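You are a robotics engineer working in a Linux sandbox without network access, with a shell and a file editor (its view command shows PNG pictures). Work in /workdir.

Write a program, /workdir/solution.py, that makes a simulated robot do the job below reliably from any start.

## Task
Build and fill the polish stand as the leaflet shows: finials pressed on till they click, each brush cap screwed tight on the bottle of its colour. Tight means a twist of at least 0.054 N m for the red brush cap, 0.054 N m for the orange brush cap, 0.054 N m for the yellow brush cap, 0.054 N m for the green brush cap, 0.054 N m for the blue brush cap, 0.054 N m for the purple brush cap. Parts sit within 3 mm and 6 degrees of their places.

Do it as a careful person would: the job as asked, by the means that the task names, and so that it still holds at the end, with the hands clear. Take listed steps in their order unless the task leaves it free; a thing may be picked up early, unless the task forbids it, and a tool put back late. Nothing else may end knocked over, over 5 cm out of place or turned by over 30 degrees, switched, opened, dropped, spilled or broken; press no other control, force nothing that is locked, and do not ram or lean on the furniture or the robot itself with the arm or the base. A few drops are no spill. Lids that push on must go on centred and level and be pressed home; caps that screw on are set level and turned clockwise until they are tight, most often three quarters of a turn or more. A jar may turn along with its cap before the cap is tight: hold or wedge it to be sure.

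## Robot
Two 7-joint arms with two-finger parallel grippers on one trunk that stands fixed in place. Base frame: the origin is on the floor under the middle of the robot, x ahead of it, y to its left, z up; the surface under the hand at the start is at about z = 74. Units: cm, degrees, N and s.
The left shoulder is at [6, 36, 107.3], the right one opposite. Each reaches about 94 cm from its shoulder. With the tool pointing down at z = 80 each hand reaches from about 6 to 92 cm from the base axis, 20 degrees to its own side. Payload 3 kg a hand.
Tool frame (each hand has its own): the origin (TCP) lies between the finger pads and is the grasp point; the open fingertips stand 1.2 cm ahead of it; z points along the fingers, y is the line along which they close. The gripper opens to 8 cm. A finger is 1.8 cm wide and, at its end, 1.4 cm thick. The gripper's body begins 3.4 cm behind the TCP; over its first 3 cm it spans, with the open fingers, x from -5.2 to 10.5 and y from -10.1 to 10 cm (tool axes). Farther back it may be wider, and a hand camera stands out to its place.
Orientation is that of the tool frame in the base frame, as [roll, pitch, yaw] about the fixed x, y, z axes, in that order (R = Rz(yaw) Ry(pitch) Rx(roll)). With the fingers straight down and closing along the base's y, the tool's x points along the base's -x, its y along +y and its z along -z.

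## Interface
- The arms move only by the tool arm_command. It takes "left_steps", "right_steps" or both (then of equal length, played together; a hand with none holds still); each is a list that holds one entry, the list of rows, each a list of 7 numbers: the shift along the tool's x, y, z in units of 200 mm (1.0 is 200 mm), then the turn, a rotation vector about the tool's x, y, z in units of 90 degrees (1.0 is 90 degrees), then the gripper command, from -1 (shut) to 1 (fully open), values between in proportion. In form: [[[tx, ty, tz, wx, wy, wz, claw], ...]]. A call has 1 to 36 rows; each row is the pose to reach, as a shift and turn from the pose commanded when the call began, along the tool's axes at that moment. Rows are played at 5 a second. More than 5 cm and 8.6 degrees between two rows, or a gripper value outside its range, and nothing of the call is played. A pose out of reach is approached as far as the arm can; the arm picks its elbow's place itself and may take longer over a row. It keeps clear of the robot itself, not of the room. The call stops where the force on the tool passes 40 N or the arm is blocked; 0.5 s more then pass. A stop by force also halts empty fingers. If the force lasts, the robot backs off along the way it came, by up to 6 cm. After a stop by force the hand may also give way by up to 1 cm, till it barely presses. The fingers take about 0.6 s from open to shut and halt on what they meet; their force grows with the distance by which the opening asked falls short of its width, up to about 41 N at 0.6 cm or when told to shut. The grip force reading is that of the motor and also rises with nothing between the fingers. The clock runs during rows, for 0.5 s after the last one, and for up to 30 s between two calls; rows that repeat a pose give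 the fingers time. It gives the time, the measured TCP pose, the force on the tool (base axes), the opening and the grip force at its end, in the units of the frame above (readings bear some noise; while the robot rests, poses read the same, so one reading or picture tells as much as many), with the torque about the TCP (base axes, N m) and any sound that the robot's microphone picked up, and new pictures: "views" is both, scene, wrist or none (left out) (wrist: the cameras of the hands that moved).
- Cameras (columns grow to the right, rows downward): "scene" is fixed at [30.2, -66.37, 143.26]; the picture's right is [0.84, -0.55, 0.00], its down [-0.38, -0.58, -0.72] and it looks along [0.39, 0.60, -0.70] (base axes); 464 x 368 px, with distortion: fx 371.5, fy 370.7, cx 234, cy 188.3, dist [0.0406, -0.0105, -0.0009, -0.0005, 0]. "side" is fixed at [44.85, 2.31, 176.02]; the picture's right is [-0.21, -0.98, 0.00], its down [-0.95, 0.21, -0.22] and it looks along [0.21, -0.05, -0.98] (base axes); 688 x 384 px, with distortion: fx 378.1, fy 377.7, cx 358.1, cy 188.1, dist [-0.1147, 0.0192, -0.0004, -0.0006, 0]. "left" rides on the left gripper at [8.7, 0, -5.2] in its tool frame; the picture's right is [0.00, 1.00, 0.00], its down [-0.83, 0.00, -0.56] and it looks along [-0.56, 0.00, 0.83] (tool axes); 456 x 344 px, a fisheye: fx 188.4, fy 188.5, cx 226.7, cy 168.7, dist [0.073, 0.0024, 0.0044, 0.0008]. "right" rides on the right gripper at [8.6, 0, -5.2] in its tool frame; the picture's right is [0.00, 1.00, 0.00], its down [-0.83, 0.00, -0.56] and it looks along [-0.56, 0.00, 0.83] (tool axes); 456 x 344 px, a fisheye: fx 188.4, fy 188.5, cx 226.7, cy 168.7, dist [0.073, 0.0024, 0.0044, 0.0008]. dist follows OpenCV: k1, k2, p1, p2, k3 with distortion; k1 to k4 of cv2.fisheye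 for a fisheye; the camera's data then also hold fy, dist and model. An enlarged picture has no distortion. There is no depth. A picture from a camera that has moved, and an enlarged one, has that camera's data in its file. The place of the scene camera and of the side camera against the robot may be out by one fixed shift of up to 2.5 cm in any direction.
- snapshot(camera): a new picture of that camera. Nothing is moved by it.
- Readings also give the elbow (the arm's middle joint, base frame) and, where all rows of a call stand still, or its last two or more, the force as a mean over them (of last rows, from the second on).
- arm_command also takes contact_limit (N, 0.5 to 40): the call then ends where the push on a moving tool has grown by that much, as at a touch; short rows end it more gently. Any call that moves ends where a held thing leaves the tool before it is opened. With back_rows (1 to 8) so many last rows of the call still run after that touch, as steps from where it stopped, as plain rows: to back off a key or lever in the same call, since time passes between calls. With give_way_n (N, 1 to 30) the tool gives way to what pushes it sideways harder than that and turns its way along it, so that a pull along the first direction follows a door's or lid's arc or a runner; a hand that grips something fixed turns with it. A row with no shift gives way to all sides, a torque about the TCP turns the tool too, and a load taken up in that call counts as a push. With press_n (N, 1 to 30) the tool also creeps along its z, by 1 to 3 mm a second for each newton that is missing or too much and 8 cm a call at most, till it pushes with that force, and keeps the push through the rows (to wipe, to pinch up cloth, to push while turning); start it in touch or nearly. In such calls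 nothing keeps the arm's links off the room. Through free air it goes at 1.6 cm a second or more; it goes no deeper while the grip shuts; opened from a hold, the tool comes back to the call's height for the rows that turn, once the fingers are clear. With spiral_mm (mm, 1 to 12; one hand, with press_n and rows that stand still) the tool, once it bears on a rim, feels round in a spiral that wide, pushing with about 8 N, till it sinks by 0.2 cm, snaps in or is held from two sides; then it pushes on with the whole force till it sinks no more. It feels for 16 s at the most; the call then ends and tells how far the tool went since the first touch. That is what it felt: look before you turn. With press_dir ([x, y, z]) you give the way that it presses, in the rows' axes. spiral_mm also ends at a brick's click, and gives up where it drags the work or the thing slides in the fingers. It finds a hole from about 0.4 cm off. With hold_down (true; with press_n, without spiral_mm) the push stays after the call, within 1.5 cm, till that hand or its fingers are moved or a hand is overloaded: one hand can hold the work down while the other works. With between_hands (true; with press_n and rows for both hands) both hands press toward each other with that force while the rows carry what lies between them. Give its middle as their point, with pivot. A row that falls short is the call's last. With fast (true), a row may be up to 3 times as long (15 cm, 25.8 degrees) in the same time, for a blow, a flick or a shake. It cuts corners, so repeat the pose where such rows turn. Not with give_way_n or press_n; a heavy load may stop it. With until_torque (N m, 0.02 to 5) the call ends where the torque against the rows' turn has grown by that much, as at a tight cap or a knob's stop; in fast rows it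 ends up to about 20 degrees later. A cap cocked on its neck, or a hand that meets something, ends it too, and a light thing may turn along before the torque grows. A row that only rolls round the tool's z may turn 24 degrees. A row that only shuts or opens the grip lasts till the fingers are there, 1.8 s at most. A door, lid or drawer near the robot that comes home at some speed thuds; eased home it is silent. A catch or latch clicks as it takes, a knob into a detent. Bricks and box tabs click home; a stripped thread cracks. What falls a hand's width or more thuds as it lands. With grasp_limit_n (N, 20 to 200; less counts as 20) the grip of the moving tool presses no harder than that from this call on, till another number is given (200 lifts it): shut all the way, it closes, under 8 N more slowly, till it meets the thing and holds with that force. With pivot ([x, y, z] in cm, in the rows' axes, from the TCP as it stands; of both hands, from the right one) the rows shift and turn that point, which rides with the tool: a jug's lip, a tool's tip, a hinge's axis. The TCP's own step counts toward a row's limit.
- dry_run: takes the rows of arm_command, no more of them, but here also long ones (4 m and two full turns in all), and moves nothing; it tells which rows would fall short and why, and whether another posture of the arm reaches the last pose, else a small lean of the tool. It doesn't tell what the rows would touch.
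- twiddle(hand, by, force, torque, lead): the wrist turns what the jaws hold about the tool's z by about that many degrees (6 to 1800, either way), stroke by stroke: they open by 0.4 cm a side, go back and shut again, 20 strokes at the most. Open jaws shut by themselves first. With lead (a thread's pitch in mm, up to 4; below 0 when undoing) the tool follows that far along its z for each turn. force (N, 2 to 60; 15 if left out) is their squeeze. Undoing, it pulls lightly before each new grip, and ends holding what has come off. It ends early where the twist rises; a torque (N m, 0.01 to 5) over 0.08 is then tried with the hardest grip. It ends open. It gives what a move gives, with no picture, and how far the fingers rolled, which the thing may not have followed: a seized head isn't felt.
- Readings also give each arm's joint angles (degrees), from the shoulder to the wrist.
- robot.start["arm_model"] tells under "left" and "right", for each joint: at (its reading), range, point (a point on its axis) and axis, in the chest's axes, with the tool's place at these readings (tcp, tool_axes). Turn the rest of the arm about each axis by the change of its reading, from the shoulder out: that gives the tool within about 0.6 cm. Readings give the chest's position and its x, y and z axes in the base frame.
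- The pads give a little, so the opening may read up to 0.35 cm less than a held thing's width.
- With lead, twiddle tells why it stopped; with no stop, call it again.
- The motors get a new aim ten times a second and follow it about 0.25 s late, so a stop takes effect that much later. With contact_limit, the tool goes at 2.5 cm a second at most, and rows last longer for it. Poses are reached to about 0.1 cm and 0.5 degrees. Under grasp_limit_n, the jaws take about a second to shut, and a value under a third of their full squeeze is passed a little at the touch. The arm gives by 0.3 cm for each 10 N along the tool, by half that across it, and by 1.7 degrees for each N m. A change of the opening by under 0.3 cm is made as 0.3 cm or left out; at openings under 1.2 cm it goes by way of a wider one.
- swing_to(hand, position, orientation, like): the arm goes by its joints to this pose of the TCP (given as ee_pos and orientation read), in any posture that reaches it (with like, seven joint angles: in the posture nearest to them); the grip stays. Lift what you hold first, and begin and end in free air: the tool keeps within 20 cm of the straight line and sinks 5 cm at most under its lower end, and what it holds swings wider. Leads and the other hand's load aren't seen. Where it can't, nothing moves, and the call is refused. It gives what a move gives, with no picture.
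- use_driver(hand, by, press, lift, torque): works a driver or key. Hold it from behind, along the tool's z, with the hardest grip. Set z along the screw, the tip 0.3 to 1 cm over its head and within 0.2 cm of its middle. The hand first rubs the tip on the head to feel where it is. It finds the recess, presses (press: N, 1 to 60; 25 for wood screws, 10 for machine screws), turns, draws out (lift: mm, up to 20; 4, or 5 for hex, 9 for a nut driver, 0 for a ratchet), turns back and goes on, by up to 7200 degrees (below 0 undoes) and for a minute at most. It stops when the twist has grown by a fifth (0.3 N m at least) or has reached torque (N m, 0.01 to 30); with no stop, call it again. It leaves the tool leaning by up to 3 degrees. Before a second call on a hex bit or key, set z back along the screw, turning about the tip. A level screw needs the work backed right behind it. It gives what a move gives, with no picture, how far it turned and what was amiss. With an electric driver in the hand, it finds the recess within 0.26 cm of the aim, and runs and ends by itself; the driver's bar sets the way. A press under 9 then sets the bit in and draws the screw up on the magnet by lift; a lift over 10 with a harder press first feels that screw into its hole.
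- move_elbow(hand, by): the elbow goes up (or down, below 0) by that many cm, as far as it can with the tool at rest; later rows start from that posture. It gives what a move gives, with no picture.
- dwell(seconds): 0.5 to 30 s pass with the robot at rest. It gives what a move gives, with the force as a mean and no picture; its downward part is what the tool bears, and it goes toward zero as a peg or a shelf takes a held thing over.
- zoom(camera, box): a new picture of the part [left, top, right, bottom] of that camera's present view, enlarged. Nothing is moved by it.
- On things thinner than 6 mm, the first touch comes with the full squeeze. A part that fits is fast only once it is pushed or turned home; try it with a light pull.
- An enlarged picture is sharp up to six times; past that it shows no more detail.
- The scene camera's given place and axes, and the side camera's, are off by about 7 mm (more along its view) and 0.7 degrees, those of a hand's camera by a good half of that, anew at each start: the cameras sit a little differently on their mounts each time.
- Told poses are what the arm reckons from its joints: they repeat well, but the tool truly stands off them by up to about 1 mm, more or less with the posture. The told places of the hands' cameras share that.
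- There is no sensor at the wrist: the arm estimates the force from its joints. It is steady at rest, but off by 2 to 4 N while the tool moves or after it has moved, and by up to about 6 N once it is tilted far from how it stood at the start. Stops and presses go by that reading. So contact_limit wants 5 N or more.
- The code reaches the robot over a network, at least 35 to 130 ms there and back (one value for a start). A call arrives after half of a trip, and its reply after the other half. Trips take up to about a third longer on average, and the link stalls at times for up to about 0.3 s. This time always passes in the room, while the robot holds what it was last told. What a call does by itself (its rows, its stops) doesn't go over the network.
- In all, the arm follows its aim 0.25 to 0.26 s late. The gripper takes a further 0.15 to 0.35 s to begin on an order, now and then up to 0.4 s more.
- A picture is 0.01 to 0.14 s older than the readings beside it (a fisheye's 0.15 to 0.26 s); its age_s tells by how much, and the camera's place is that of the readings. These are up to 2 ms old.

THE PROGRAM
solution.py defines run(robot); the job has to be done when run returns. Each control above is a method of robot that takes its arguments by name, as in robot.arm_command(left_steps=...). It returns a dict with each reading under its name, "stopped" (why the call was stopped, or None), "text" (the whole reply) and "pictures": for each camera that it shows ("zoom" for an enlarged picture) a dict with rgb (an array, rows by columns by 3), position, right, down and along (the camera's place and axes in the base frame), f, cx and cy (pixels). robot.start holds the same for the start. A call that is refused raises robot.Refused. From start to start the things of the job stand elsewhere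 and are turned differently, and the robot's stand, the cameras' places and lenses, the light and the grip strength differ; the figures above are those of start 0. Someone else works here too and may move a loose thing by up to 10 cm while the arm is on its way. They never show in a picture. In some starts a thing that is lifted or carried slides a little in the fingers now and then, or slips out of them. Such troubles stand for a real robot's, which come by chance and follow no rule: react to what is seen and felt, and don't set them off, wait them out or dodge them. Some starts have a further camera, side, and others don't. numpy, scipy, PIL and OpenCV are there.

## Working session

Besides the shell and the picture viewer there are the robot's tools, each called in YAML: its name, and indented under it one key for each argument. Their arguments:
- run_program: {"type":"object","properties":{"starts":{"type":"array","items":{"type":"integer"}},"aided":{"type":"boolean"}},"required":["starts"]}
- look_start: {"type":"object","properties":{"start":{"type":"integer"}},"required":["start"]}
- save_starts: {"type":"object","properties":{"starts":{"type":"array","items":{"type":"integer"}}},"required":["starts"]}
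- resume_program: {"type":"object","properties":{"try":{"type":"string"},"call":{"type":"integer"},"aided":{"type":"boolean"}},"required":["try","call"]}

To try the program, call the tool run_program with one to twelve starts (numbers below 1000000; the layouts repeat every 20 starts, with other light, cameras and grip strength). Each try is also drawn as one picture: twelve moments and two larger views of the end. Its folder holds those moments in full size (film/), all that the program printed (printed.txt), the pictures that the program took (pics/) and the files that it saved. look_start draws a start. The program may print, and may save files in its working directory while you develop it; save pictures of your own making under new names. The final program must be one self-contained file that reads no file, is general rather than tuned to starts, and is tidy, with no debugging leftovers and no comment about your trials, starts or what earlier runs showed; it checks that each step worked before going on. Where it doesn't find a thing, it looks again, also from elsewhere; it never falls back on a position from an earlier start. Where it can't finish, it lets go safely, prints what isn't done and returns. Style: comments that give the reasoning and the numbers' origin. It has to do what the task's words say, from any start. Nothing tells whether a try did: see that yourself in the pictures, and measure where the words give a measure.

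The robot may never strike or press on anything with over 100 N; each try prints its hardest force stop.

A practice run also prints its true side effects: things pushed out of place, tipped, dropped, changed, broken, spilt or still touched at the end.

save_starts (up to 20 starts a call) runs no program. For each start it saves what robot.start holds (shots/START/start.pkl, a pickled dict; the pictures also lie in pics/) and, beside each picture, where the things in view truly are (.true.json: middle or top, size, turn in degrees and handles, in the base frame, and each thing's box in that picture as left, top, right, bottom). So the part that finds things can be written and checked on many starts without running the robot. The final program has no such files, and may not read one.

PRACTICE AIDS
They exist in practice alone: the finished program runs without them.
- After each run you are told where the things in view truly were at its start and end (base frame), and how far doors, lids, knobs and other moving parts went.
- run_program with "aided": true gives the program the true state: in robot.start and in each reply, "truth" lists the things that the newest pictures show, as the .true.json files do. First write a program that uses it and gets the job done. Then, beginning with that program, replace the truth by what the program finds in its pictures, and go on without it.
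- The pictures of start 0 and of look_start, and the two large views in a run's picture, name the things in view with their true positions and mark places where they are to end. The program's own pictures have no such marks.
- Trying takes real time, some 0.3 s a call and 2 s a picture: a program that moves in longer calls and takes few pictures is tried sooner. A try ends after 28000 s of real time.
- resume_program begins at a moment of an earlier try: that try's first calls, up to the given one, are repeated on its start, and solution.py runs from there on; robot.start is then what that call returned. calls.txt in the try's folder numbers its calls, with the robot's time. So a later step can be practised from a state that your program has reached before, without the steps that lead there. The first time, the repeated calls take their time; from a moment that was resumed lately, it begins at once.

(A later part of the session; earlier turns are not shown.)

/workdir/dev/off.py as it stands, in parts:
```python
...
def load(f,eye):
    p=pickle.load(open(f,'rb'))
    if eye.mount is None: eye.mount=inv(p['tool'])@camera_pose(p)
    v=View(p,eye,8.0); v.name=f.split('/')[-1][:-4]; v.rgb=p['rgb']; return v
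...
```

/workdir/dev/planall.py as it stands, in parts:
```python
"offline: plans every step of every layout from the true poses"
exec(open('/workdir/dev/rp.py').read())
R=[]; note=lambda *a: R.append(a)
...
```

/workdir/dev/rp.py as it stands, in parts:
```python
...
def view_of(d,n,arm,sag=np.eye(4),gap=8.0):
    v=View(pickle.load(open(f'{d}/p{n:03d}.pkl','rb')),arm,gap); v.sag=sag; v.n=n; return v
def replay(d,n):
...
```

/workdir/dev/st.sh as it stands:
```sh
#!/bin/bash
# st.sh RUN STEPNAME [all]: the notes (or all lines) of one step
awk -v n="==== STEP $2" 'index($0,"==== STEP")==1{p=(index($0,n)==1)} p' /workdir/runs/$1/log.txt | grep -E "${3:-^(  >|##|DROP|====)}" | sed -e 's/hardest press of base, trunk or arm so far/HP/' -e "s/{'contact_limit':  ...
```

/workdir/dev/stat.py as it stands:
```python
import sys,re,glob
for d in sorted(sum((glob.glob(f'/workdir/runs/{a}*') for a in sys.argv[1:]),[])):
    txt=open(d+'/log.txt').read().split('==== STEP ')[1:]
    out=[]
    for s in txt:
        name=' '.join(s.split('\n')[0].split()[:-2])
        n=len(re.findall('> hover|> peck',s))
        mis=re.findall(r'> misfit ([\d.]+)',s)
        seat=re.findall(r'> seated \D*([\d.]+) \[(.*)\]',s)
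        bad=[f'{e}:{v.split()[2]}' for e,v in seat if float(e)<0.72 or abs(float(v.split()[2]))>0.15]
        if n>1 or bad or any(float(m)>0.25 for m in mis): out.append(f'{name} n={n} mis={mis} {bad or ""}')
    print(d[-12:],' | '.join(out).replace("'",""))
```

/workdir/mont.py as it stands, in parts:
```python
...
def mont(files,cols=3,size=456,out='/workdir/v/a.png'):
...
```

```bash
cd /workdir && for r in 041_start160 041_start161 041_start162 041_start163 041_start164 041_start165 041_start166 041_start168 041_start169 041_start170; do echo $r; W=200 dev/st.sh $r sign "plan|peck|level|down|misfit|slid|seated|##" | grep -v "^ > in hand" | tr '\n' ' ' | sed 's/ > /\n   /g' ; echo; done
```

```text
041_start160

   plan left 27 [ -5.95 0. 15.8 0. 172.5 -0. ] 10.36 
   slid? -5.01 61.38 0.88 [-0.1 -0.03 0.15 -0.17 0.19 -0.65] 
   peck 0 [-0.06 0.05 0.01 -0.1 0.12 0.23] None 
   level [-0.62 0.03 0.55 -0.12 2.22 0.01] 
   down [-0.57 0.02 -0.26 -0.22 2.12 0. ] 
   slid? -94.17 45.94 0.86 [-0.02 -0.03 0. -0.23 -2.33 -0.3 ] 
   misfit 0.08 
   seated sign 0.77 [-0.05 0.02 0.02 -0.85 0.04 -0.12] ## The stand is built and filled. 
041_start161

   plan right 0 [ 6.14 -0. 15.72 -170.45 0. 57.86] 0.45 
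   slid? 58.47 66.46 0.87 [-0.14 0.03 0.05 -0.14 -0.02 -0.29] 
   peck 0 [ 0. 0.06 0.01 0.05 0.1 -0.22] None 
   level [ 0.51 0. 0.57 -0.15 -1.6 -0.31] 
   down [ 0.56 -0.02 -0.16 -0.16 -1.9 -0.32] 
   slid? -143.98 17.98 0.79 [-0.12 0.01 0.08 -0.09 -1.59 -0.18] 
   misfit 0.06 
   seated sign 0.79 [ 0.01 0.02 -0.02 -0.23 0.11 0.18] ## The stand is built and filled. 
041_start162

   plan left 0 [ -6.25 0. 15.6 0. 120. -0. ] 1.62 
   slid? -115.54 73.59 0.89 [-0.12 -0.04 0.3 0.43 -0.09 0.1 ] 
   peck 0 [ 0.13 0.14 1.01 0.26 0.09 -0.02] stopped in row 9 (left hand): the force  
   peck -0.07 [-0.02 -0.05 -0.03 -0.15 -0. -0.09] None 
   level [-0.63 -0.11 0.49 -0.24 2. -0.19] 
   down [-0.6 -0.04 0.26 -0.29 1.19 -0.17] 
   slid? 18.72 31.28 0.84 [ 1.49 -0.02 0.79 0.74 -1.06 0.28] 
   misfit 0.40 
   slid? 47.28 64.49 0.87 [-0.02 -0.01 -0.04 0.08 -0.65 0.08] 
   peck 0 [ 0.01 -0.1 -0.01 -0.25 -0.2 -0.1 ] None 
   level [-0.68 -0.05 0.45 -0.05 2.3 -0.09] 
   down [-0.76 0.03 0.19 -0.26 1.6 0.07] 
   slid? 18.36 33.87 0.82 [ 0. -0.01 -0.06 0.82 -1.04 0.05] 
   misfit 0.38 
   seated sign 0.45 [-0.01 -0. -0.05 -0.01 -0.17 -0.05] ## Setback at the sign: the sign does not sit in its place. 
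   seated sign 0.68 [-0.01 -0.07 0.04 0.06 0.19 0.27] ## The stand is built and filled. 
041_start163

   plan right 0 [ 6.22 -0. 15.64 -161.44 0. 79.61] 1.65 
   slid? 61.85 62.45 0.86 [ 0.08 -0.01 -0.15 0.58 0.11 0.43] 
   peck 0 [ 0.04 0.08 -0.03 0.11 -0.14 -0.25] None 
   level [ 0.61 -0.01 0.49 -0.13 -2.14 -0.04] 
   down [ 0.63 0.01 -0.35 -0.06 -2.34 -0.02] 
   slid? -22.17 36.85 0.83 [ 0.02 -0.01 -0.11 0.34 -1.91 0.15] 
   misfit 0.06 
   seated sign 0.79 [ 0.03 0.01 -0.03 -0.2 0.08 0.23] ## The stand is built and filled. 
041_start164

   plan left 0 [ -6.18 0. 15.68 0. 135. -0. ] 0.87 
   slid? 62.15 63.36 0.86 [-0.08 0.01 -0.04 -0.42 0.16 -0.31] 
   peck 0 [-0.12 -0.01 -0.03 -0.12 0.24 0.28] None 
   level [-0.37 -0.1 0.63 -0.4 1.34 -0.12] 
   down [-0.43 -0.09 -0.21 -0.33 1.54 -0.15] 
   slid? -73.38 64.33 0.88 [-0.07 0.01 0.01 -0.35 -1.16 -0.14] 
   misfit 0.09 
   seated sign 0.78 [-0.03 0.02 -0.01 -0.66 0.08 -0.15] ## The stand is built and filled. 
041_start165

   plan right 0 [ 6.18 -0. 15.68 -166.3 0. 68.88] 0.81 
   slid? 35.27 67.00 0.88 [ 0.05 -0.02 0.06 0.87 0.45 0.36] 
   peck 0 [ 0.05 0.11 0.02 0.19 0.05 -0.33] None 
   level [ 0.54 0.06 0.59 0.05 -2.05 -0.41] 
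   down [ 0.55 0.09 -0.2 -0.02 -1.95 -0.34] 
   slid? -103.39 0.54 0.75 [ 0. -0.01 0.05 0.07 -1.33 0.09] 
   misfit 0.16 
   seated sign 0.77 [ 0.07 -0.03 -0.01 0.46 0.09 0.2 ] ## The stand is built and filled. 
041_start166

   plan left 0 [ -6.25 0. 15.6 0. 120. -0. ] 1.89 
   slid? 69.22 69.22 0.88 [ 0.01 0.04 -0.11 -0.39 0.28 -0.18] 
   peck 0 [-0.04 -0.05 -0.04 0.04 0.29 0.05] None 
   level [-0.41 -0.02 0.57 0.13 1.69 -0.16] 
   down [-0.47 -0.04 -0.18 0.08 1.89 -0.25] 
   slid? -34.15 44.13 0.84 [ 0.03 0.05 -0.1 -0.24 -1.8 -0.28] 
   misfit 0.03 
   seated sign 0.76 [-0.03 0.01 -0.03 -0.18 -0.09 -0.25] ## The stand is built and filled. 
041_start168

   plan right 12 [ 6.18 -0. 15.68 -166.3 0. 68.88] 2.37 
   slid? 68.17 68.18 0.88 [-0.01 -0.03 0.08 0.56 0.09 0.46] 
   peck 0 [-0.04 -0.05 -0.01 -0.16 0.13 -0.17] None 
   level [ 0.49 -0.03 0.6 -0.14 -1.77 -0.13] 
   down [ 0.5 -0.07 -0.18 -0.14 -1.77 -0.13] 
   slid? -14.58 53.41 0.86 [-0.04 -0.03 0.08 0.39 -1.31 0.33] 
   misfit 0.14 
   seated sign 0.77 [ 0.04 -0.03 -0.02 0.55 0.13 0.06] ## The stand is built and filled. 
041_start169

   plan right 12 [ 6.1 -0. 15.75 -173.87 0. 46.59] 2.19 
   slid? 7.61 72.91 0.89 [ 0.23 -0.03 0.62 -0.18 0.27 -0.3 ] 
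   peck 0 [ 0.01 -0.02 -0.01 -0.11 -0.02 0.28] None 
   level [ 0.68 -0.02 0.48 -0.13 -2.22 0.18] 
   down [ 0.66 -0.02 -0.2 -0.04 -2.22 0.24] 
   slid? -113.74 54.78 0.86 [ 0.02 0. -0. -0.1 -2.47 -0.04] 
   misfit 0.09 
   seated sign 0.80 [ 0.03 0.01 -0.02 -0.18 0.1 0.17] ## The stand is built and filled. 
041_start170

   plan left 18 [ 5.85 0. 15.8 0. 172.5 0. ] 5.63 
   peck 0 [-0.09 0.08 0.94 0.19 0.11 -0.02] stopped in row 11 (left hand): the force 
   peck -0.07 [-0.04 -0.05 -0.01 -0.29 0.01 -0.18] None 
   level [ 0.59 -0.09 0.51 -0.21 -2.49 -0.09] 
   down [ 0.62 -0.07 -0.08 -0.11 -2.39 -0.07] 
   slid? -70.27 53.35 0.89 [ 0.04 0.03 0.14 -0.17 2.57 -0.05] 
   misfit 0.05 
   seated sign 0.68 [-0.04 -0.01 -0.01 -0.06 -0.08 0.13] ## The stand is built and filled. 
```

```bash
cd /workdir && cat mont.py 2>/dev/null | head -30; ls runs/041_start167 | head -5; ls runs/041_start167/pics | sed -n '110,122p'
```

```text
import sys,cv2,numpy as np
def mont(files,cols=3,size=456,out='/workdir/v/a.png'):
    ims=[]
    for f in files:
        im=cv2.imread(f) if isinstance(f,str) else f
        s=size/max(im.shape[:2]); im=cv2.resize(im,None,fx=s,fy=s,interpolation=cv2.INTER_AREA if s<1 else cv2.INTER_CUBIC)
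        ims.append(im)
    H=max(i.shape[0] for i in ims); W=max(i.shape[1] for i in ims)
    ims=[cv2.copyMakeBorder(i,0,H-i.shape[0],0,W-i.shape[1],0) for i in ims]
    while len(ims)%cols: ims.append(np.zeros_like(ims[0]))
    cv2.imwrite(out,np.vstack([np.hstack(ims[i:i+cols]) for i in range(0,len(ims),cols)]))
if __name__=='__main__':
    mont(sys.argv[3:],int(sys.argv[1]),int(sys.argv[2]))
calls.txt
film
film.png
log.txt
m013.pkl
1092_zoom.png
1093_zoom.json
1093_zoom.png
1109_zoom.json
1109_zoom.png
110_zoom.json
110_zoom.png
1110_zoom.json
1110_zoom.png
1111_zoom.json
1111_zoom.png
1121_zoom.json
1121_zoom.png
```

```bash
cd /workdir && W=230 dev/st.sh 041_start171 sign . | sed -n '18,75p' | cut -c1-150; cat > /tmp/v1.py <<'EOF'
exec(open('/workdir/dev/rp.py').read())
d='runs/041_start171'
ims=[]
for n in (147,148,149,150):
    p=pickle.load(open(f'{d}/p{n:03d}.pkl','rb')); im=np.ascontiguousarray(p['rgb'][:,:,::-1]); cv2.putText(im,str(n),(4,16),0,.55,(255,255,255)); ims.append(im)
mont(ims,2,640)
EOF
python3 /tmp/v1.py
```

```text
561 1349 l 1 [58.8, -8.5, 101.91] [-179.9, 24.9, 149.6] F [0.4, 0.9, -3.8] g 2.37 0.1 
 > in hand 0.81 128.70
 > slid? 28.48 44.50 0.84 [-0.19 0.03 0.1 -0.3 -0.2 -0.16]
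 measure [141, 142] sag [-0.11 0.1 0.14] slab 1.00/46 [ 0.05 -0.01 0.06] riser 0.96/24 [ 0.05 -0.04 0.07] well bar 1.00/8 [0.06 0.02 0.06] well bar 0.
 measure [141, 142] sag [-0.11 0.1 0.14] slab 1.00/46 [ 0.01 -0. -0.04] riser 0.96/24 [ 0.01 -0. -0.05] well bar 1.00/8 [ 0. 0.01 -0.03] well bar 0.80
565 1355 r 7 [73.9, -24.59, 92.35] [179.6, 67.0, -90.6] F [-1.0, -1.0, -1.6] g 0.37 28.1 
566 1358 r 13 c8 [73.95, -24.58, 91.0] [179.6, 67.0, -90.6] F [-2.1, -1.0, -0.9] g 0.37 28.2 
 > peck 0 [ 0.02 0.05 -0.02 -0.1 -0.14 0.22] None
567 1360 r 8 [73.84, -25.79, 90.96] [179.7, 67.9, -90.5] F [-1.3, 2.2, -2.0] g 0.37 27.8 
568 1362 r 4 [73.89, -25.38, 91.01] [179.6, 65.8, -90.7] F [-1.8, 1.6, -1.3] g 0.37 28.3 
569 1363 r 4 [73.89, -24.82, 91.0] [179.7, 63.4, -90.6] F [-1.4, 2.2, -1.6] g 0.37 28.0 
570 1365 r 4 [73.86, -24.31, 90.98] [179.7, 61.5, -90.7] F [-1.5, 0.6, -2.0] g 0.37 28.3 
571 1366 r 4 [73.9, -23.79, 90.96] [179.8, 59.4, -90.7] F [-1.5, 0.3, -2.5] g 0.37 28.1 
572 1367 r 3 [73.89, -23.45, 90.98] [179.8, 58.0, -90.7] F [-1.1, 0.9, -3.3] g 0.37 27.7 
 > level [ 0.55 0.04 0.53 -0.03 -2.14 -0.07]
573 1369 r 8 c10 [73.93, -23.52, 90.22] [179.7, 58.2, -90.7] F [-1.1, -0.8, -0.1] g 0.37 27.8 
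 > down [ 0.57 0.06 -0.21 -0.08 -1.94 0.02]
 > in hand 0.48 119.20
 > slid? -130.21 14.09 0.81 [ 2. 0.04 1.47 -0.24 -1.65 -0.24]
 > misfit 2.56
576 1377 r 18 [73.96, -23.5, 95.84] [179.8, 58.2, -90.6] F [-2.2, -0.5, -1.8] g 0.37 27.9 
577 1382 l 20 [57.06, 61.99, 104.96] [179.9, 0.3, 179.8] F [1.2, 0.4, -2.8] g 2.37 0.2 
578 1382 l 1 [57.06, 61.97, 104.98] [179.9, 0.4, 179.8] F [1.2, 0.3, -2.9] g 2.37 0.1 
579 dry_run every row is in reach
580 1384 r 4 [73.95, -23.69, 95.77] [179.8, 58.2, -90.6] F [-1.3, -0.1, -1.0] g 0.37 28.3 
581 dry_run every row is in reach
582 1388 l 20 [58.8, -8.49, 101.91] [179.8, 25.0, 149.2] F [-0.3, 0.7, -1.7] g 2.37 0.0 
583 1389 l 1 [58.78, -8.49, 101.91] [179.8, 25.0, 149.3] F [-0.3, 0.7, -1.6] g 2.37 0.0 
 > in hand 0.78 126.40
 > slid? 12.54 32.14 0.81 [-0. -0.02 -0.05 -0.03 -0.28 0.12]
 measure [146, 147] sag [-0.04 0.06 0.1 ] slab 0.91/54 [ 0.02 -0.01 -0.06] riser 0.97/23 [ 0.01 -0. -0.09] well bar 1.00/12 [ 0.02 0.02 -0.05] well ba
 measure [146, 147] sag [-0.05 0.06 0.09] slab 0.91/54 [-0. 0. 0.01] riser 0.99/23 [-0.01 -0. -0.01] well bar 1.00/10 [0. 0.01 0.01] well bar 0.70/94 
587 1395 r 8 [73.96, -25.15, 94.82] [179.2, 65.2, -91.3] F [-2.8, -0.3, -1.8] g 0.37 28.3 
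588 1398 r 13 c8 [73.94, -25.15, 93.43] [179.1, 65.2, -91.3] F [-3.1, 0.8, -1.4] g 0.37 28.2 
 > peck 0 [ 0.06 -0.07 -0.06 -0.22 -0.24 0.36] None
589 1400 r 8 [73.98, -26.54, 93.39] [179.1, 65.2, -91.3] F [-1.5, -0.5, -0.8] g 0.37 28.7 
590 1402 r 5 [73.95, -25.96, 93.46] [178.9, 63.4, -91.6] F [-2.0, -0.2, -2.4] g 0.37 27.5 
591 1404 r 5 [73.96, -25.32, 93.47] [179.4, 61.2, -91.2] F [-2.6, 0.3, -2.6] g 0.37 27.8 
592 1405 r 5 [73.98, -24.74, 93.47] [179.6, 59.3, -91.0] F [-1.7, 0.3, -3.4] g 0.37 28.1 
593 1407 r 5 [73.99, -24.1, 93.48] [179.5, 57.6, -91.1] F [-3.3, -1.0, -3.9] g 0.37 27.7 
594 1408 r 3 [73.95, -23.73, 93.5] [179.4, 56.0, -91.2] F [-2.0, 0.3, -4.0] g 0.37 28.1 
 > level [ 0.75 -0.04 0.51 -0.19 -2.44 0.18]
595 1410 r 8 c10 [73.97, -23.69, 92.64] [179.4, 56.1, -91.2] F [-2.1, -0.1, -3.3] g 0.37 28.0 
 > down [ 0.67 -0.02 -0.34 -0.18 -2.34 0.18]
 > in hand 0.86 114.00
 > slid? 51.33 55.34 0.87 [ 0. -0.02 -0.05 -0.15 -0.21 0.07]
 > misfit 0.64
598 1416 r 12 [74.04, -23.66, 96.04] [179.4, 56.1, -91.2] F [-0.7, -0.7, -2.7] g 0.37 28.2 
599 1421 l 20 [57.03, 61.98, 104.92] [179.9, 0.2, 180.0] F [1.3, 0.0, -3.1] g 2.37 0.0 
600 1422 l 1 [57.04, 61.96, 104.92] [179.9, 0.2, 180.0] F [1.3, 0.0, -3.1] g 2.37 0.0 
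601 dry_run every row is in reach
602 1423 r 4 [73.97, -23.73, 95.84] [179.7, 58.4, -91.0] F [-2.3, -0.6, -2.2] g 0.37 27.4 
603 dry_run every row is in reach
604 1428 l 20 [58.78, -8.55, 101.87] [180.0, 25.2, 149.4] F [1.7, -0.5, -4.1] g 2.37 0.0 
605 1429 l 1 [58.78, -8.54, 101.88] [180.0, 25.2, 149.4] F [1.7, -0.5, -3.9] g 2.37 0.0 
 > in hand 0.72 128.70
 > slid? -16.23 41.30 0.83 [-0.02 -0.01 -0.08 0.09 -0.16 0.15]
 measure [151, 152] sag [-0.05 -0. 0.07] slab 0.93/54 [-0. 0.01 0.01] riser 0.96/23 [-0.01 0.01 0.01] well bar 1.00/10 [-0.02 0.01 0.01] well bar 0.78
```

View /workdir/v/a.png

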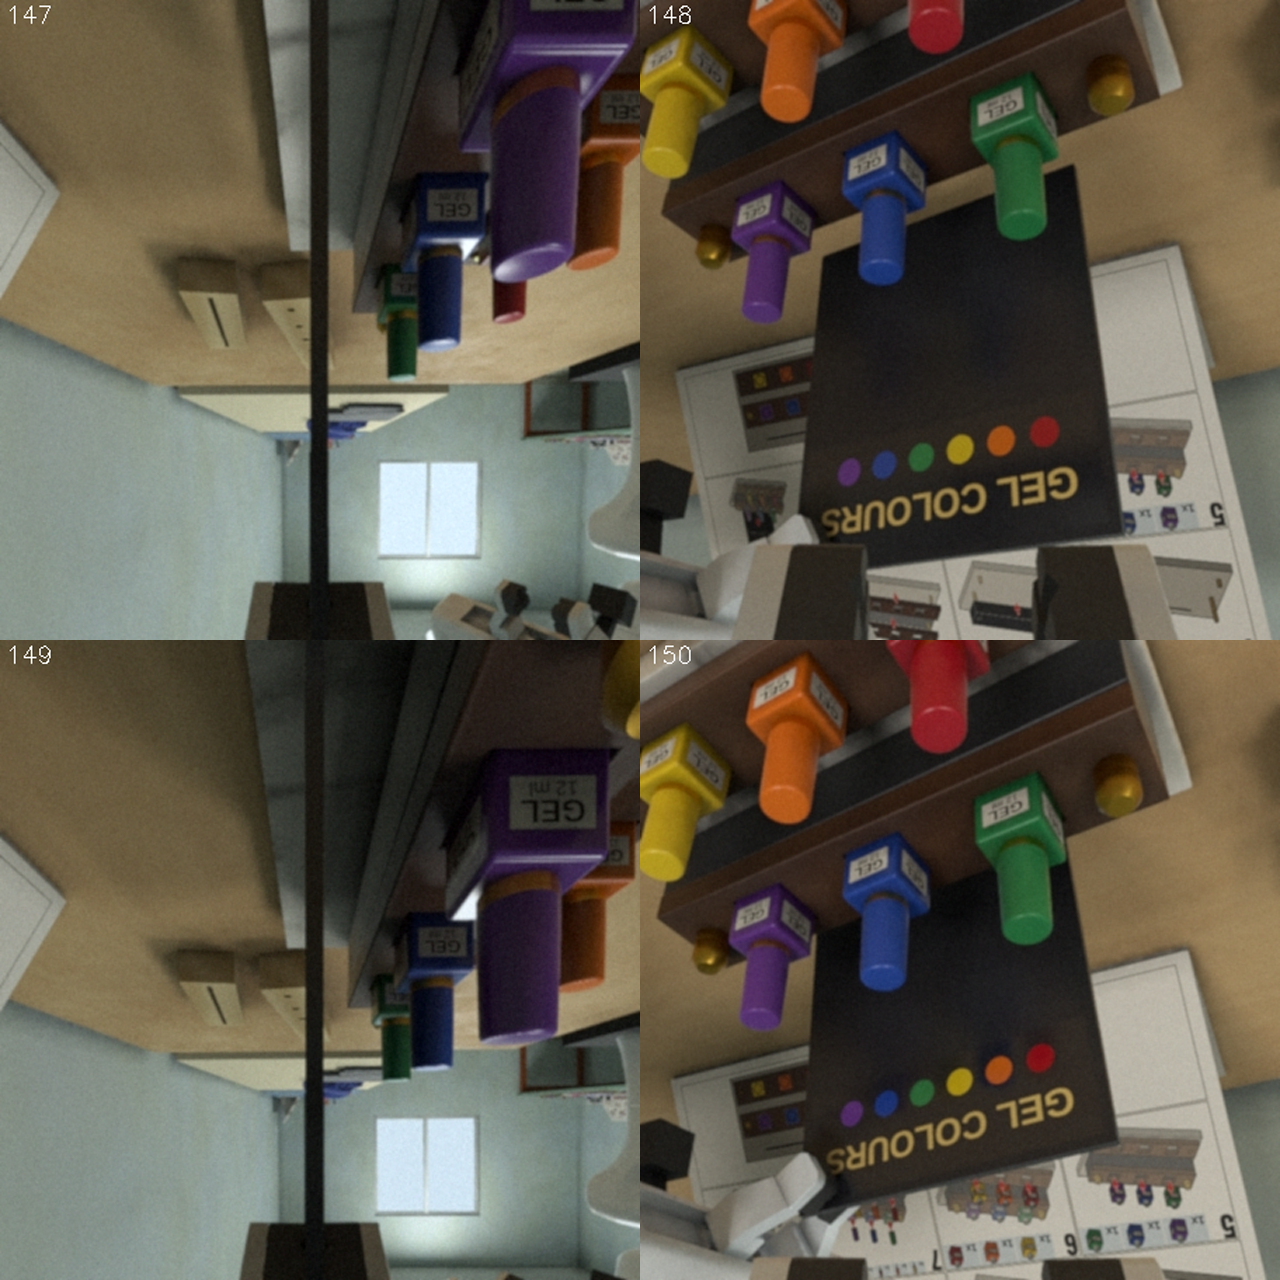

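```bash
cd /workdir && W=210 dev/st.sh 041_start166 "green bottle" . | head -90
```

```text
==== STEP green bottle cpu 52
 > plan green bottle right [ 0. 0. 3.2 127.28 -127.28 -0. ] 0.59
144 277 r 2 [69.45, -26.65, 89.1] [-179.9, -0.3, -128.6] F [-1.9, 0.2, 0.8] g 3.81 0.2 
145 280 r 14 [49.6, 11.89, 83.24] [-179.9, 0.1, -71.4] F [-2.3, 1.2, 0.5] g 3.81 0.2 
 > confirm green bottle 0.99 [ 0.05 0.09 -0. -0. -0. 0.14]
 measure [41] sag [-0.01 0.13 0.03] green bottle 0.98/111 [ 0. 0.03 -0.01]
147 282 r 3 c10 [49.63, 12.06, 80.62] [-179.9, 0.1, -71.4] F [-2.6, 1.3, 0.2] g 3.81 0.0 
148 285 r 11 c10 [49.74, 12.04, 77.2] [-179.9, 0.1, -71.4] F [-0.5, 2.0, 2.1] g 3.81 0.1 
149 286 r 2 [49.73, 12.05, 77.21] [-179.9, 0.1, -70.9] F [-2.3, 2.0, 1.6] g 2.55 37.6 
 measure [42] sag [0.04 0.13 0.02] green bottle 0.97/69 [ 0.07 -0.04 0.07]
 > grip [-0.01 -0.03 -0.03 -0.23 0.08 0.17]
151 289 r 8 [49.7, 12.11, 82.72] [-179.9, 0.1, -70.9] F [-1.6, 2.2, -1.5] g 1.08 37.8 
152 290 r 2 [49.75, 12.07, 87.64] [-180.0, 0.0, -70.9] F [-0.5, 0.5, -0.7] g 1.08 37.7 
153 292 r 8 [67.73, -11.04, 87.6] [-179.8, 0.0, -83.7] F [-1.4, 1.4, -0.7] g 1.08 38.5 
154 294 r 4 [67.95, -10.95, 86.56] [-179.4, 0.0, -83.7] F [-1.4, 0.8, 16.0] g 1.12 37.9 
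 > resync [0.22 0.05 0.88]
 > in hand 0.36 63.90
 > slid? -100.46 -3.24 0.76 [-0.62 0.06 -0.58 -0.22 -2.08 0.05]
 measure [43, 44] sag [ 0.05 0.12 -0.04] slab 1.00/77 [ 0.04 -0.02 -0.02] riser 0.00/0 [ 0.04 -0.02 -0.02] well bar 0.99/121 [ 0.02 -0.03 -0.01] well bar 0.98/108 [ 0.01 -0.04 -0.02]
 measure [43, 44] sag [ 0.05 0.1 -0.03] slab 0.99/77 [ 0.01 -0. 0.01] riser 0.00/0 [ 0.01 -0. 0.01] well bar 0.90/121 [ 0. -0. 0.02] well bar 0.93/108 [-0. -0. -0.01] green bottle 0.69/33 [-0. 0.01 0. -0.09 -0.
157 299 r 11 [68.46, -11.67, 86.24] [-178.9, -1.2, -83.4] F [-5.0, 1.6, 3.3] g 1.12 38.4 stops so far: 1, the hardest at 42 N | stopped in row 8 (right hand): the force on the tool passed its limit at 42 N (the
## Setback at the green bottle: the right hand was stopped: stopped in row 8 (right hand): the force on the tool passed its limit at 42 N (the readings are from after the stop); the commanded pose is now the me
158 302 r 10 c15 [68.53, -11.65, 90.17] [-178.7, -1.2, -83.5] F [-2.4, 1.1, -0.1] g 1.08 38.1 stops so far: 1, the hardest at 42 N
159 305 r 8 [42.11, -0.76, 90.1] [-179.4, -2.4, -89.8] F [-1.1, 1.5, 0.9] g 1.08 38.0 stops so far: 1, the hardest at 42 N
160 307 r 7 [42.24, -0.74, 78.24] [-179.3, -2.1, -89.9] F [-1.8, -0.8, 6.3] g 1.08 37.9 stops so far: 1, the hardest at 42 N
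 > resync [0.19 0.04 0.04]
 > in hand 0.11 28.20
 > slid? -72.62 -3.24 0.80 [ -0.97 0. -0.35 0.05 -16.37 -0.02]
 measure [45] sag [ 0.04 0.08 -0.08] green bottle 0.80/8 [-0. 0. 0. 0.03 -0.06 -0.02]
162 312 r 8 [42.12, -1.59, 77.21] [-179.3, -17.8, -90.0] F [-2.9, 2.6, 11.1] g 1.08 37.4 stops so far: 1, the hardest at 42 N
 > hover [ 0.06 0.25 0.6 0.87 -0.28 -0.01]
163 313 r 5 c8 [42.19, -1.6, 77.14] [-179.3, -17.5, -90.0] F [-0.1, 1.2, 1.6] g 1.08 37.7 stops so far: 1, the hardest at 42 N | stopped in row 5 (right hand): TOUCH
164 315 r 4 c18 [42.22, -1.49, 77.07] [-179.2, -16.8, -90.1] F [-1.9, -0.9, 13.8] g 1.08 37.5 stops so far: 1, the hardest at 42 N
 > deep [ 0.17 0.4 0.49 1.87 -0.38 -0.08]
 > misfit 0.54
165 317 r 7 [42.21, -1.51, 78.04] [-179.3, -17.1, -90.0] F [-1.5, -0.7, -0.9] g 1.08 38.0 stops so far: 1, the hardest at 42 N
166 318 r 4 [42.08, -1.81, 78.13] [-179.6, -18.5, -90.0] F [-1.2, 1.5, 0.6] g 1.08 38.3 stops so far: 1, the hardest at 42 N
 > in hand 0.48 8.70
 > slid? -9.62 -1.57 1.00 [-0.71 -0. -0.98 -0.01 11.06 0. ]
 measure [46] sag [-0.03 0.18 -0.01] green bottle 0.89/4 [ 0. -0. -0. -0. 0.06 0. ]
168 323 r 10 [42.08, -2.55, 76.43] [-179.4, -7.0, -89.9] F [-2.1, 2.4, 6.7] g 1.08 38.1 stops so far: 1, the hardest at 42 N
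 > hover [ 0.05 0.12 0.73 0.49 -0.29 0.01]
169 325 r 6 c8 [42.1, -2.57, 76.38] [-179.4, -6.5, -89.8] F [-3.4, 0.6, -0.4] g 1.08 37.8 stops so far: 1, the hardest at 42 N | stopped in row 6 (right hand): TOUCH
170 326 r 4 c18 [42.2, -2.44, 76.28] [-179.3, -5.6, -89.6] F [-2.2, -1.4, 14.1] g 1.08 38.1 stops so far: 1, the hardest at 42 N
 > deep [ 0.16 0.27 0.64 1.89 -0.38 0.32]
 > misfit 0.69
171 328 r 7 [42.2, -2.41, 77.08] [-179.4, -6.1, -89.8] F [-1.3, 2.0, 0.7] g 1.08 39.3 stops so far: 1, the hardest at 42 N
172 330 r 4 [42.1, -2.66, 77.22] [-179.6, -7.5, -89.8] F [-1.1, 2.3, 1.4] g 1.08 38.1 stops so far: 1, the hardest at 42 N
 > in hand 0.89 4.50
 > slid? 2.09 2.11 0.89 [-0.05 0. 0.06 0.02 7.54 -0.01]
 measure [47] sag [ 0.02 0.09 -0.01] green bottle 0.78/4 [-0. -0. -0. -0.01 0.01 0.01]
174 334 r 6 [42.16, -2.59, 76.4] [-179.5, -7.0, -89.8] F [-1.9, 0.8, 6.8] g 1.08 38.4 stops so far: 1, the hardest at 42 N
 > hover [ 0.11 0.08 0.67 0.47 -0.1 0.03]
175 336 r 6 c8 [42.21, -2.54, 76.36] [-179.4, -6.5, -89.7] F [-0.1, 2.6, 1.0] g 1.08 39.2 stops so far: 1, the hardest at 42 N | stopped in row 6 (right hand): TOUCH
176 337 r 4 c18 [42.28, -2.38, 76.28] [-179.3, -5.6, -89.6] F [-2.1, -1.8, 14.5] g 1.08 37.9 stops so far: 1, the hardest at 42 N
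 > deep [ 0.23 0.33 0.62 1.87 -0.29 0.25]
 > misfit 0.67
177 339 r 7 [42.24, -2.37, 77.13] [-179.4, -6.1, -89.8] F [-1.1, 2.6, 0.1] g 1.08 38.3 stops so far: 1, the hardest at 42 N
## Setting the green bottle aside: the green bottle does not go in.
178 341 r 6 [42.03, 5.37, 79.7] [-179.4, -6.1, -89.8] F [-1.2, 0.4, 0.5] g 1.08 37.9 stops so far: 1, the hardest at 42 N
179 346 r 20 c6 [42.05, 5.46, 76.33] [-179.4, -6.0, -89.8] F [-0.1, 1.9, 2.4] g 1.08 37.9 stops so far: 1, the hardest at 42 N | stopped in row 20 (right hand): TOUCH
180 347 r 2 [42.04, 5.44, 76.32] [-179.4, -6.0, -89.8] F [-0.2, 1.7, 1.7] g 1.78 0.1 stops so far: 1, the hardest at 42 N
181 349 r 8 [42.0, 5.37, 81.29] [-179.4, -6.0, -89.8] F [-0.2, 1.3, 0.9] g 1.78 0.0 stops so far: 1, the hardest at 42 N
## Setback at the green bottle: the green bottle had to be put down.
182 350 r 2 [42.0, 5.37, 81.29] [-179.4, -6.0, -89.8] F [-0.1, 1.3, 0.8] g 2.48 0.1 stops so far: 1, the hardest at 42 N
183 353 r 10 c15 [41.96, 5.35, 85.32] [-179.4, -6.0, -89.8] F [-1.7, 1.8, 0.0] g 2.48 0.0 stops so far: 1, the hardest at 42 N
184 358 r 20 [56.96, -62.14, 105.19] [-179.8, 0.0, -180.0] F [-2.0, 1.0, 1.6] g 2.48 0.0 stops so far: 1, the hardest at 42 N
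185 359 r 1 [56.97, -62.11, 105.2] [-179.8, 0.1, -179.9] F [-1.9, 1.0, 1.6] g 2.48 0.1 stops so far: 1, the hardest at 42 N
 > resync [-0.08 0.02 0.17]
186 363 l 18 [34.73, 8.13, 102.29] [179.9, -9.8, -179.9] F [0.6, 1.5, 0.6] g 8.01 0.1 stops so far: 1, the hardest at 42 N
188 367 l 14 [40.63, 12.84, 102.8] [-179.7, -15.0, 104.8] F [-0.9, 0.1, 0.8] g 8.01 0.0 stops so far: 1, the hardest at 42 N
 > seated green bottle 0.00 [-0. 0. 0. -0. -0. -0.]
 > fallen green bottle 0.83
190 377 l 13 [39.0, 8.24, 96.06] [179.8, -10.2, 179.8] F [-1.1, 1.4, 1.4] g 8.01 0.1 stops so far: 1, the hardest at 42 N
192 381 l 14 [41.64, 9.78, 96.06] [-179.9, -14.8, 104.9] F [-0.5, -0.2, 0.5] g 8.01 0.0 stops so far: 1, the hardest at 42 N
194 386 l 20 [42.82, 9.55, 96.08] [179.7, -25.2, -119.9] F [1.0, 0.6, 0.5] g 8.01 0.0 stops so far: 1, the hardest at 42 N
195 387 l 2 [42.82, 9.55, 96.07] [179.7, -25.2, -120.0] F [0.9, 0.7, 0.4] g 8.01 0.1 stops so far: 1, the hardest at 42 N
 > inspect 0.92 [ 42.12 10.07 75.23 70.27 69.19 -67.88] [ 0. -1. -0.01]
 > found green bottle [ 42.12 10.07 75.23 70.27 69.19 -67.88]
197 397 l 17 [56.95, 61.98, 105.0] [-179.9, -0.1, -179.9] F [0.2, 0.3, 0.9] g 8.01 0.1 stops so far: 1, the hardest at 42 N
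198 dry_run every row is in reach
199 dry_run every row is in reach
200 dry_run every row is in reach
201 dry_run every row is in reach
202 dry_run every row is in reach
203 dry_run every row is in reach
204 dry_run every row is in reach
 > relay green bottle right [42. 0. 74. 0. 0. 90.]
 > plan green bottle right [ -1.45 0. 2.55 -155.88 0. -90. ] 5.77
205 411 r 2 [56.99, -62.1, 105.21] [-179.8, 0.0, -179.9] F [-2.3, 1.1, 0.5] g 3.78 0.0 stops so far: 1, the hardest at 42 N
```

```bash
cd /workdir && W=190 dev/st.sh 041_start165 "green cap" "^  >|##|measure|TOUCH|spiral" | head -50; W=190 dev/st.sh 041_start168 "yellow cap" "^  >|##|measure|TOUCH|spiral" | head -50; python3 dev/stat.py 041
```

```text
 > plan green cap right [ -0.12 -0.12 2.66 -59.84 144.47 13.27] 1.07
 > confirm green cap 0.95 [ 0.03 -0.14 -0. 0. 0. -0. ]
 measure [109] sag [0.01 0.04 0.04] green cap 0.88/44 [-0.01 -0.01 -0.02]
 measure [110] sag [ 0.05 -0. 0.03] green cap 1.00/22 [-0.14 0.03 -0.39]
 > grip [-0. -0.01 -0.09 0.24 0.07 0.68]
 > in hand 0.97 56.70
 measure [111, 112] sag [ 0.03 0.01 -0.05] slab 0.98/49 [0.02 0.04 0.29] riser 0.81/20 [0.01 0.01 0.27] well bar 0.90/60 [0.08 0.03 0.3 ] well bar 0.76/76 [0. 0.12 0.35] green bottle 0.93/20
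 measure [111, 112] sag [ 0.06 0. -0.04] slab 0.98/49 [ 0.04 -0.02 -0.06] riser 0.82/19 [ 0.05 -0.02 -0.06] well bar 0.90/59 [ 0.04 -0.01 -0.08] well bar 0.53/76 [ 0.08 -0.01 -0.05] green bo
 > hover [-0.01 0.1 3.78 -0.03 0.11 0.24]
 > rim [ 0.1 0.04 0.6 -0.15 -0.16 0.31]
461 1025 r 2 {'press_n': 8, 'press_dir': [0.42319232269815676, 0.010646432080228068, 0.9059773239398996], 'spiral_mm': 3} [69.95, -13.27, 86.88] [-179.7, 25.0, -119.3] F [-3.0, -0.9, 10.6] g
 > deep [0.3 0.16 0.58 0.1 0.1 0.98]
 > misfit 0.59
 > resync [-0.03 -0.1 -0.41]
 > in hand 0.98 56.70
 measure [113, 114] sag [ 0.04 0.03 -0.04] slab 0.98/46 [-0.03 -0.02 -0.01] riser 0.89/23 [-0.02 -0.05 -0.07] well bar 0.95/60 [-0.02 -0.04 -0.01] well bar 0.79/73 [-0.05 0. -0.01] green bot
 measure [113, 114] sag [ 0.05 0.01 -0.03] slab 0.98/46 [-0. -0.01 -0.04] riser 0.82/23 [ 0.01 -0.02 -0.1 ] well bar 0.87/60 [ 0. -0.01 -0.07] well bar 0.69/74 [-0.01 -0.01 -0.08] green bott
 > hover [0.01 0.02 3.78 0.18 0.03 0.01]
 > rim [ 0.03 0.05 0.59 -0.01 -0.17 -0.02]
469 1055 r 2 {'press_n': 8, 'press_dir': [0.44046952968367814, 0.010723460570665583, 0.897703514983443], 'spiral_mm': 3} [70.06, -13.19, 86.89] [-179.5, 26.1, -119.3] F [-4.0, -3.6, 6.8] g 1
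 > deep [ 0.29 0.2 0.61 0.11 -0.04 1.07]
 > misfit 0.61
 > resync [-0.04 0.06 -0.4 ]
 > in hand 0.98 56.70
 measure [115, 116] sag [ 0.05 -0.04 -0.03] slab 1.00/43 [-0. 0.03 -0.02] riser 0.88/20 [-0. 0.02 -0.05] well bar 0.95/56 [ 0.01 0.01 -0.03] well bar 0.82/71 [ 0. -0.02 -0.03] green bottle 0
 measure [115, 116] sag [ 0.05 -0.05 -0.03] slab 1.00/43 [-0.01 -0. 0.01] riser 0.85/19 [-0.01 -0. -0.02] well bar 0.89/56 [-0. -0.01 -0.01] well bar 0.68/71 [-0. -0.01 0. ] green bottle 0.9
 > hover [-0.03 -0.03 3.77 -0.19 0.25 -0.5 ]
 > rim [ 0.06 -0.05 0.57 -0.24 0.05 -0.49]
477 1085 r 2 {'press_n': 8, 'press_dir': [0.46065437511345514, 0.012598056022861995, 0.8874901890574773], 'spiral_mm': 3} [69.89, -13.21, 86.87] [-179.2, 27.4, -120.0] F [-3.5, -3.4, 10.3] g
 > deep [ 0.13 0.16 0.59 -0.18 0.11 0.05]
 > misfit 0.60
## Setback at the green cap: the green cap does not go in.
 > resync [ 0.13 0.1 -0.48]
 > in hand 0.99 56.70
 measure [117, 118] sag [ 0.01 -0.03 0.05] rack 0.86/89 [0.01 0.03 0.71]
 measure [117, 118] sag [ 0. -0.03 0.06] rack 0.83/89 [-0.01 0.01 -0. ] green cap 0.93/113 [-0.02 0.02 0.02 0.2 0.73 -0.11]
 > hover [ 0.04 0.06 3.29 -0.15 0.01 -0.24]
 > deep [ 0.03 -0.02 0.07 -0.15 0.01 -0.24]
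 > misfit 0.07
 > group rack 0.93 [ 74.21 11.2 74. 0. -0. -92.41]
 > found green cap [74.3 13.3 77.4 -0. -0. -2.41]
 > plan green cap left [ -0.05 0.09 2.69 83.33 144.33 -10.97] 0.74
 > confirm green cap 0.96 [ 0.04 0.07 0. 0. -0. -0. ]
 measure [121] sag [ 0.01 0.02 -0.04] green cap 0.94/44 [-0.01 0.02 0.01]
 measure [122] sag [ 0.05 0.04 -0.04] green cap 0.92/25 [ 0.01 0.06 -0.02]
 > grip [ 0.03 0.02 -0.09 -0.06 -0.26 -0.17]
 > in hand 0.97 56.00
 measure [123, 124] sag [ 0.03 0.01 -0. ] slab 0.98/117 [-0.03 -0.09 0.18] riser 0.96/44 [-0.02 -0.05 0.28] well bar 0.92/104 [-0.07 -0.04 0.27] well bar 0.88/119 [-0.03 -0.09 0.11] green bo
 measure [123, 124] sag [0.04 0.03 0.02] slab 0.92/117 [-0. -0.01 -0.04] riser 0.92/26 [ 0. -0. -0.01] well bar 0.84/104 [-0.02 -0. -0. ] well bar 0.83/119 [-0.01 -0.02 -0.1 ] green bottle 0
 > hover [ 0. 0.07 3.81 -0.13 0.14 -0.26]
 > plan yellow cap right [ -0.11 -0.2 2.63 -73.99 128.16 23.33] 3.23
 > resync [-0.16 0.06 -0.02]
 > confirm yellow cap 0.93 [0.25 0.01 0. 0. 0. 0. ]
 measure [88] sag [ 0.07 -0.09 0.09] yellow cap 0.96/44 [-0.02 -0.02 0.05]
 measure [89] sag [ 0.08 -0.07 0.07] yellow cap 0.98/17 [-0.01 -0.05 0.01]
 > grip [ 0.01 -0.03 -0.03 0. -0.07 0.17]
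 > in hand 0.84 57.70
 > slid? 20.43 29.95 0.88 [ 0.02 -0. -0.02 0.14 0.46 -0.17]
 measure [90, 91] sag [-0. -0.14 0.02] slab 0.81/66 [ 0.03 -0.11 0.23] riser 0.89/26 [ 0.02 -0.14 0.25] well bar 0.80/103 [ 0.06 -0.1 0.1 ] well bar 0.92/117 [ 0.06 -0.16 0.24] yellow bottle
 measure [90, 91] sag [-0.01 -0.16 0.02] slab 0.82/67 [-0.02 -0.01 0.12] riser 0.82/28 [-0.01 -0.05 0.13] well bar 0.76/105 [0.01 0. 0.02] well bar 0.91/113 [-0. 0.01 0.13] yellow bottle 0.9
 > hover [ 0. -0.02 3.8 -0.24 0.3 0.01]
 > rim [ 0.09 0.01 0.6 0.15 -0.02 0.05]
354 730 r 2 {'press_n': 8, 'press_dir': [0.5818417427382643, -0.00417359122746491, 0.8132913177598579], 'spiral_mm': 3} [62.09, -35.43, 83.48] [-179.7, 35.2, -142.0] F [-3.4, -3.7, 7.0] g 1.
 > deep [ 0.09 0.17 0.63 -0.36 -0.1 -0.78]
 > misfit 0.64
 > resync [ 0.07 0.14 -0.23]
 > in hand 0.87 57.70
 > slid? 28.42 32.43 0.89 [-0. 0.01 -0. -0.04 0.49 0.02]
 measure [92, 93] sag [ 0.01 -0.09 0.01] slab 0.58/67 [-0.02 -0.03 0.25] riser 0.75/26 [-0. -0.06 0.24] well bar 0.79/103 [-0.04 0.03 0.26] well bar 0.95/102 [ 0.01 -0.02 0.29] yellow bottle
 measure [92, 93] sag [ 0.01 -0.1 0.02] slab 0.66/67 [-0.01 -0.02 0.06] riser 0.75/26 [-0.01 -0.03 0.06] well bar 0.77/103 [-0. 0.01 0.03] well bar 0.92/99 [ 0. -0. 0.08] yellow bottle 0.92/
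 > hover [ 0.01 0.01 3.81 0.14 -0.08 0.1 ]
 > rim [ 0.02 0.02 0.6 0.01 -0.29 0.12]
363 762 r 2 {'press_n': 8, 'press_dir': [0.5860370379033019, 0.0012240023487758009, 0.8102833405814133], 'spiral_mm': 3} [61.93, -35.25, 83.49] [-179.8, 35.7, -156.7] F [-1.2, -1.6, 8.3] g 1
 > deep [-0.17 0.11 0.62 -0.16 -0.19 -0.28]
 > misfit 0.62
 > resync [-0. 0.15 -0.34]
 > in hand 0.88 56.70
 > slid? 29.31 31.39 0.89 [-0.02 -0.01 0.01 0.24 2.14 -0.24]
 measure [94, 95] sag [ 0.01 -0.14 -0. ] slab 0.67/67 [-0.02 -0. 0.07] riser 0.85/26 [-0.02 0. 0.08] well bar 0.77/101 [-0.03 -0.05 0.04] well bar 0.94/99 [-0.02 0.01 0.11] yellow bottle 0.9
 measure [94, 95] sag [ 0.01 -0.16 0. ] slab 0.64/67 [0.01 0.01 0.01] riser 0.77/26 [0. 0.01 0.01] well bar 0.75/102 [-0. 0. -0.01] well bar 0.91/97 [-0. 0.02 0.02] yellow bottle 0.92/170 [ 
 > hover [ 0.01 -0.02 3.83 0.17 -0.14 -0.03]
 > rim [ 0.02 0.03 0.58 0.17 -0.32 0.05]
372 794 r 2 {'press_n': 8, 'press_dir': [0.6031181213529334, -0.007138982989108962, 0.7976199387036347], 'spiral_mm': 3} [61.86, -35.31, 83.45] [-179.9, 36.9, -155.9] F [0.6, -5.8, 6.2] g 1.
 > deep [-0.13 0.06 0.6 -0.16 -0.5 0.41]
 > misfit 0.61
## Setback at the yellow cap: the yellow cap does not go in.
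 > resync [0.42 0.03 0.06]
 > in hand 0.52 57.70
 > slid? -54.25 54.61 0.99 [ 0.34 -0. 0.52 -0.13 -0.09 0.09]
 measure [96, 97] sag [ 0.07 -0.11 0.01] rack 0.85/56 [-0.09 -0.05 0.16]
 measure [96, 97] sag [ 0.08 -0.11 0.01] rack 0.81/56 [ 0.01 -0. 0. ] yellow cap 0.89/119 [-0.01 0. 0. -0. -0.11 0. ]
 > hover [ 0.04 0.03 3.21 0.11 0.36 -0.17]
 > deep [ 0. 0.08 0.03 0.19 0.31 -0.17]
 > misfit 0.04
 > group rack 0.91 [ 74.51 5.75 74. 0. -0. -94.9 ]
 > found yellow cap [75.4 16.21 77.4 0. -0. -4.9 ]
 > plan yellow cap right [ -0.11 -0.2 2.63 -73.99 128.16 23.33] 3.55
 > confirm yellow cap 0.94 [ 0.16 0.18 0. 0. 0. -0. ]
 measure [100] sag [ 0.06 -0.11 0.06] yellow cap 0.90/44 [-0.05 -0.07 0.15]
 measure [101] sag [ 0.08 -0.08 0.06] yellow cap 1.00/15 [ 0. -0. -0.01]
041_start160 
041_start161 blue bottle n=1 mis=[0.07] [0.14:-0.11] | blue cap n=3 mis=[0.68, 0.65, 0.05] 
041_start162 well bar n=1 mis=[0.02] [0.23:0.16] | red bottle n=1 mis=[0.07] [0.18:0.22] | orange cap n=2 mis=[0.56, 0.01]  | sign n=3 mis=[0.40, 0.38] [0.45:-0.05, 0.68:0.04]
041_start163 blue cap n=2 mis=[0.61, 0.06] 
041_start164 green cap n=2 mis=[0.54, 0.06]  | purple cap n=3 mis=[0.58, 0.60, 0.02] 
041_start165 riser n=1 mis=[0.12] [0.17:-0.02] | red bottle n=3 mis=[0.04, 0.03, 0.02] [0.26:0.03] | green cap n=5 mis=[0.59, 0.61, 0.60, 0.07, 0.01] 
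041_start166 green bottle n=5 mis=[0.54, 0.69, 0.67, 0.13, 0.03] [0.00:0.] | red bottle n=1 mis=[0.10] [0.15:-0.06] | yellow bottle n=2 mis=[0.06, 0.08] [0.16:0.39]
041_start167 sign n=27 mis=[0.42, 2.68, 0.53, 0.51, 0.55, 0.52, 0.58, 0.57, 0.51, 0.56, 0.51, 0.58, 0.59, 0.58, 0.56, 0.56, 0.58, 0.49, 0.61, 0.55, 0.63, 0.67, 0.62, 0.67, 0.49, 1.35, 0.31] 
041_start168 yellow cap n=5 mis=[0.64, 0.62, 0.61, 0.04, 0.03] 
041_start169 
041_start170 well bar n=1 mis=[0.03] [0.30:0.14] | sign n=2 mis=[0.05] [0.68:-0.01]
041_start171 well bar n=1 mis=[0.03] [0.27:0.02, 0.25:-0.02] | green bottle n=1 mis=[0.01] [0.13:0.02] | red bottle n=1 mis=[0.04] [0.17:-0.13] | purple cap n=2 mis=[0.65, 0.07]  | sign n=26 mis=[2.56, 0.64, 0.57, 0.53, 0.63, 0.62, 0.65, 0.69, 0.62, 0.58, 0.62, 0.80, 0.72, 0.65, 0.55, 0.61, 0.53, 0.58, 0.61, 0.60, 0.54, 0.55, 0.51, 0.51, 1.15, 0.20] 
```

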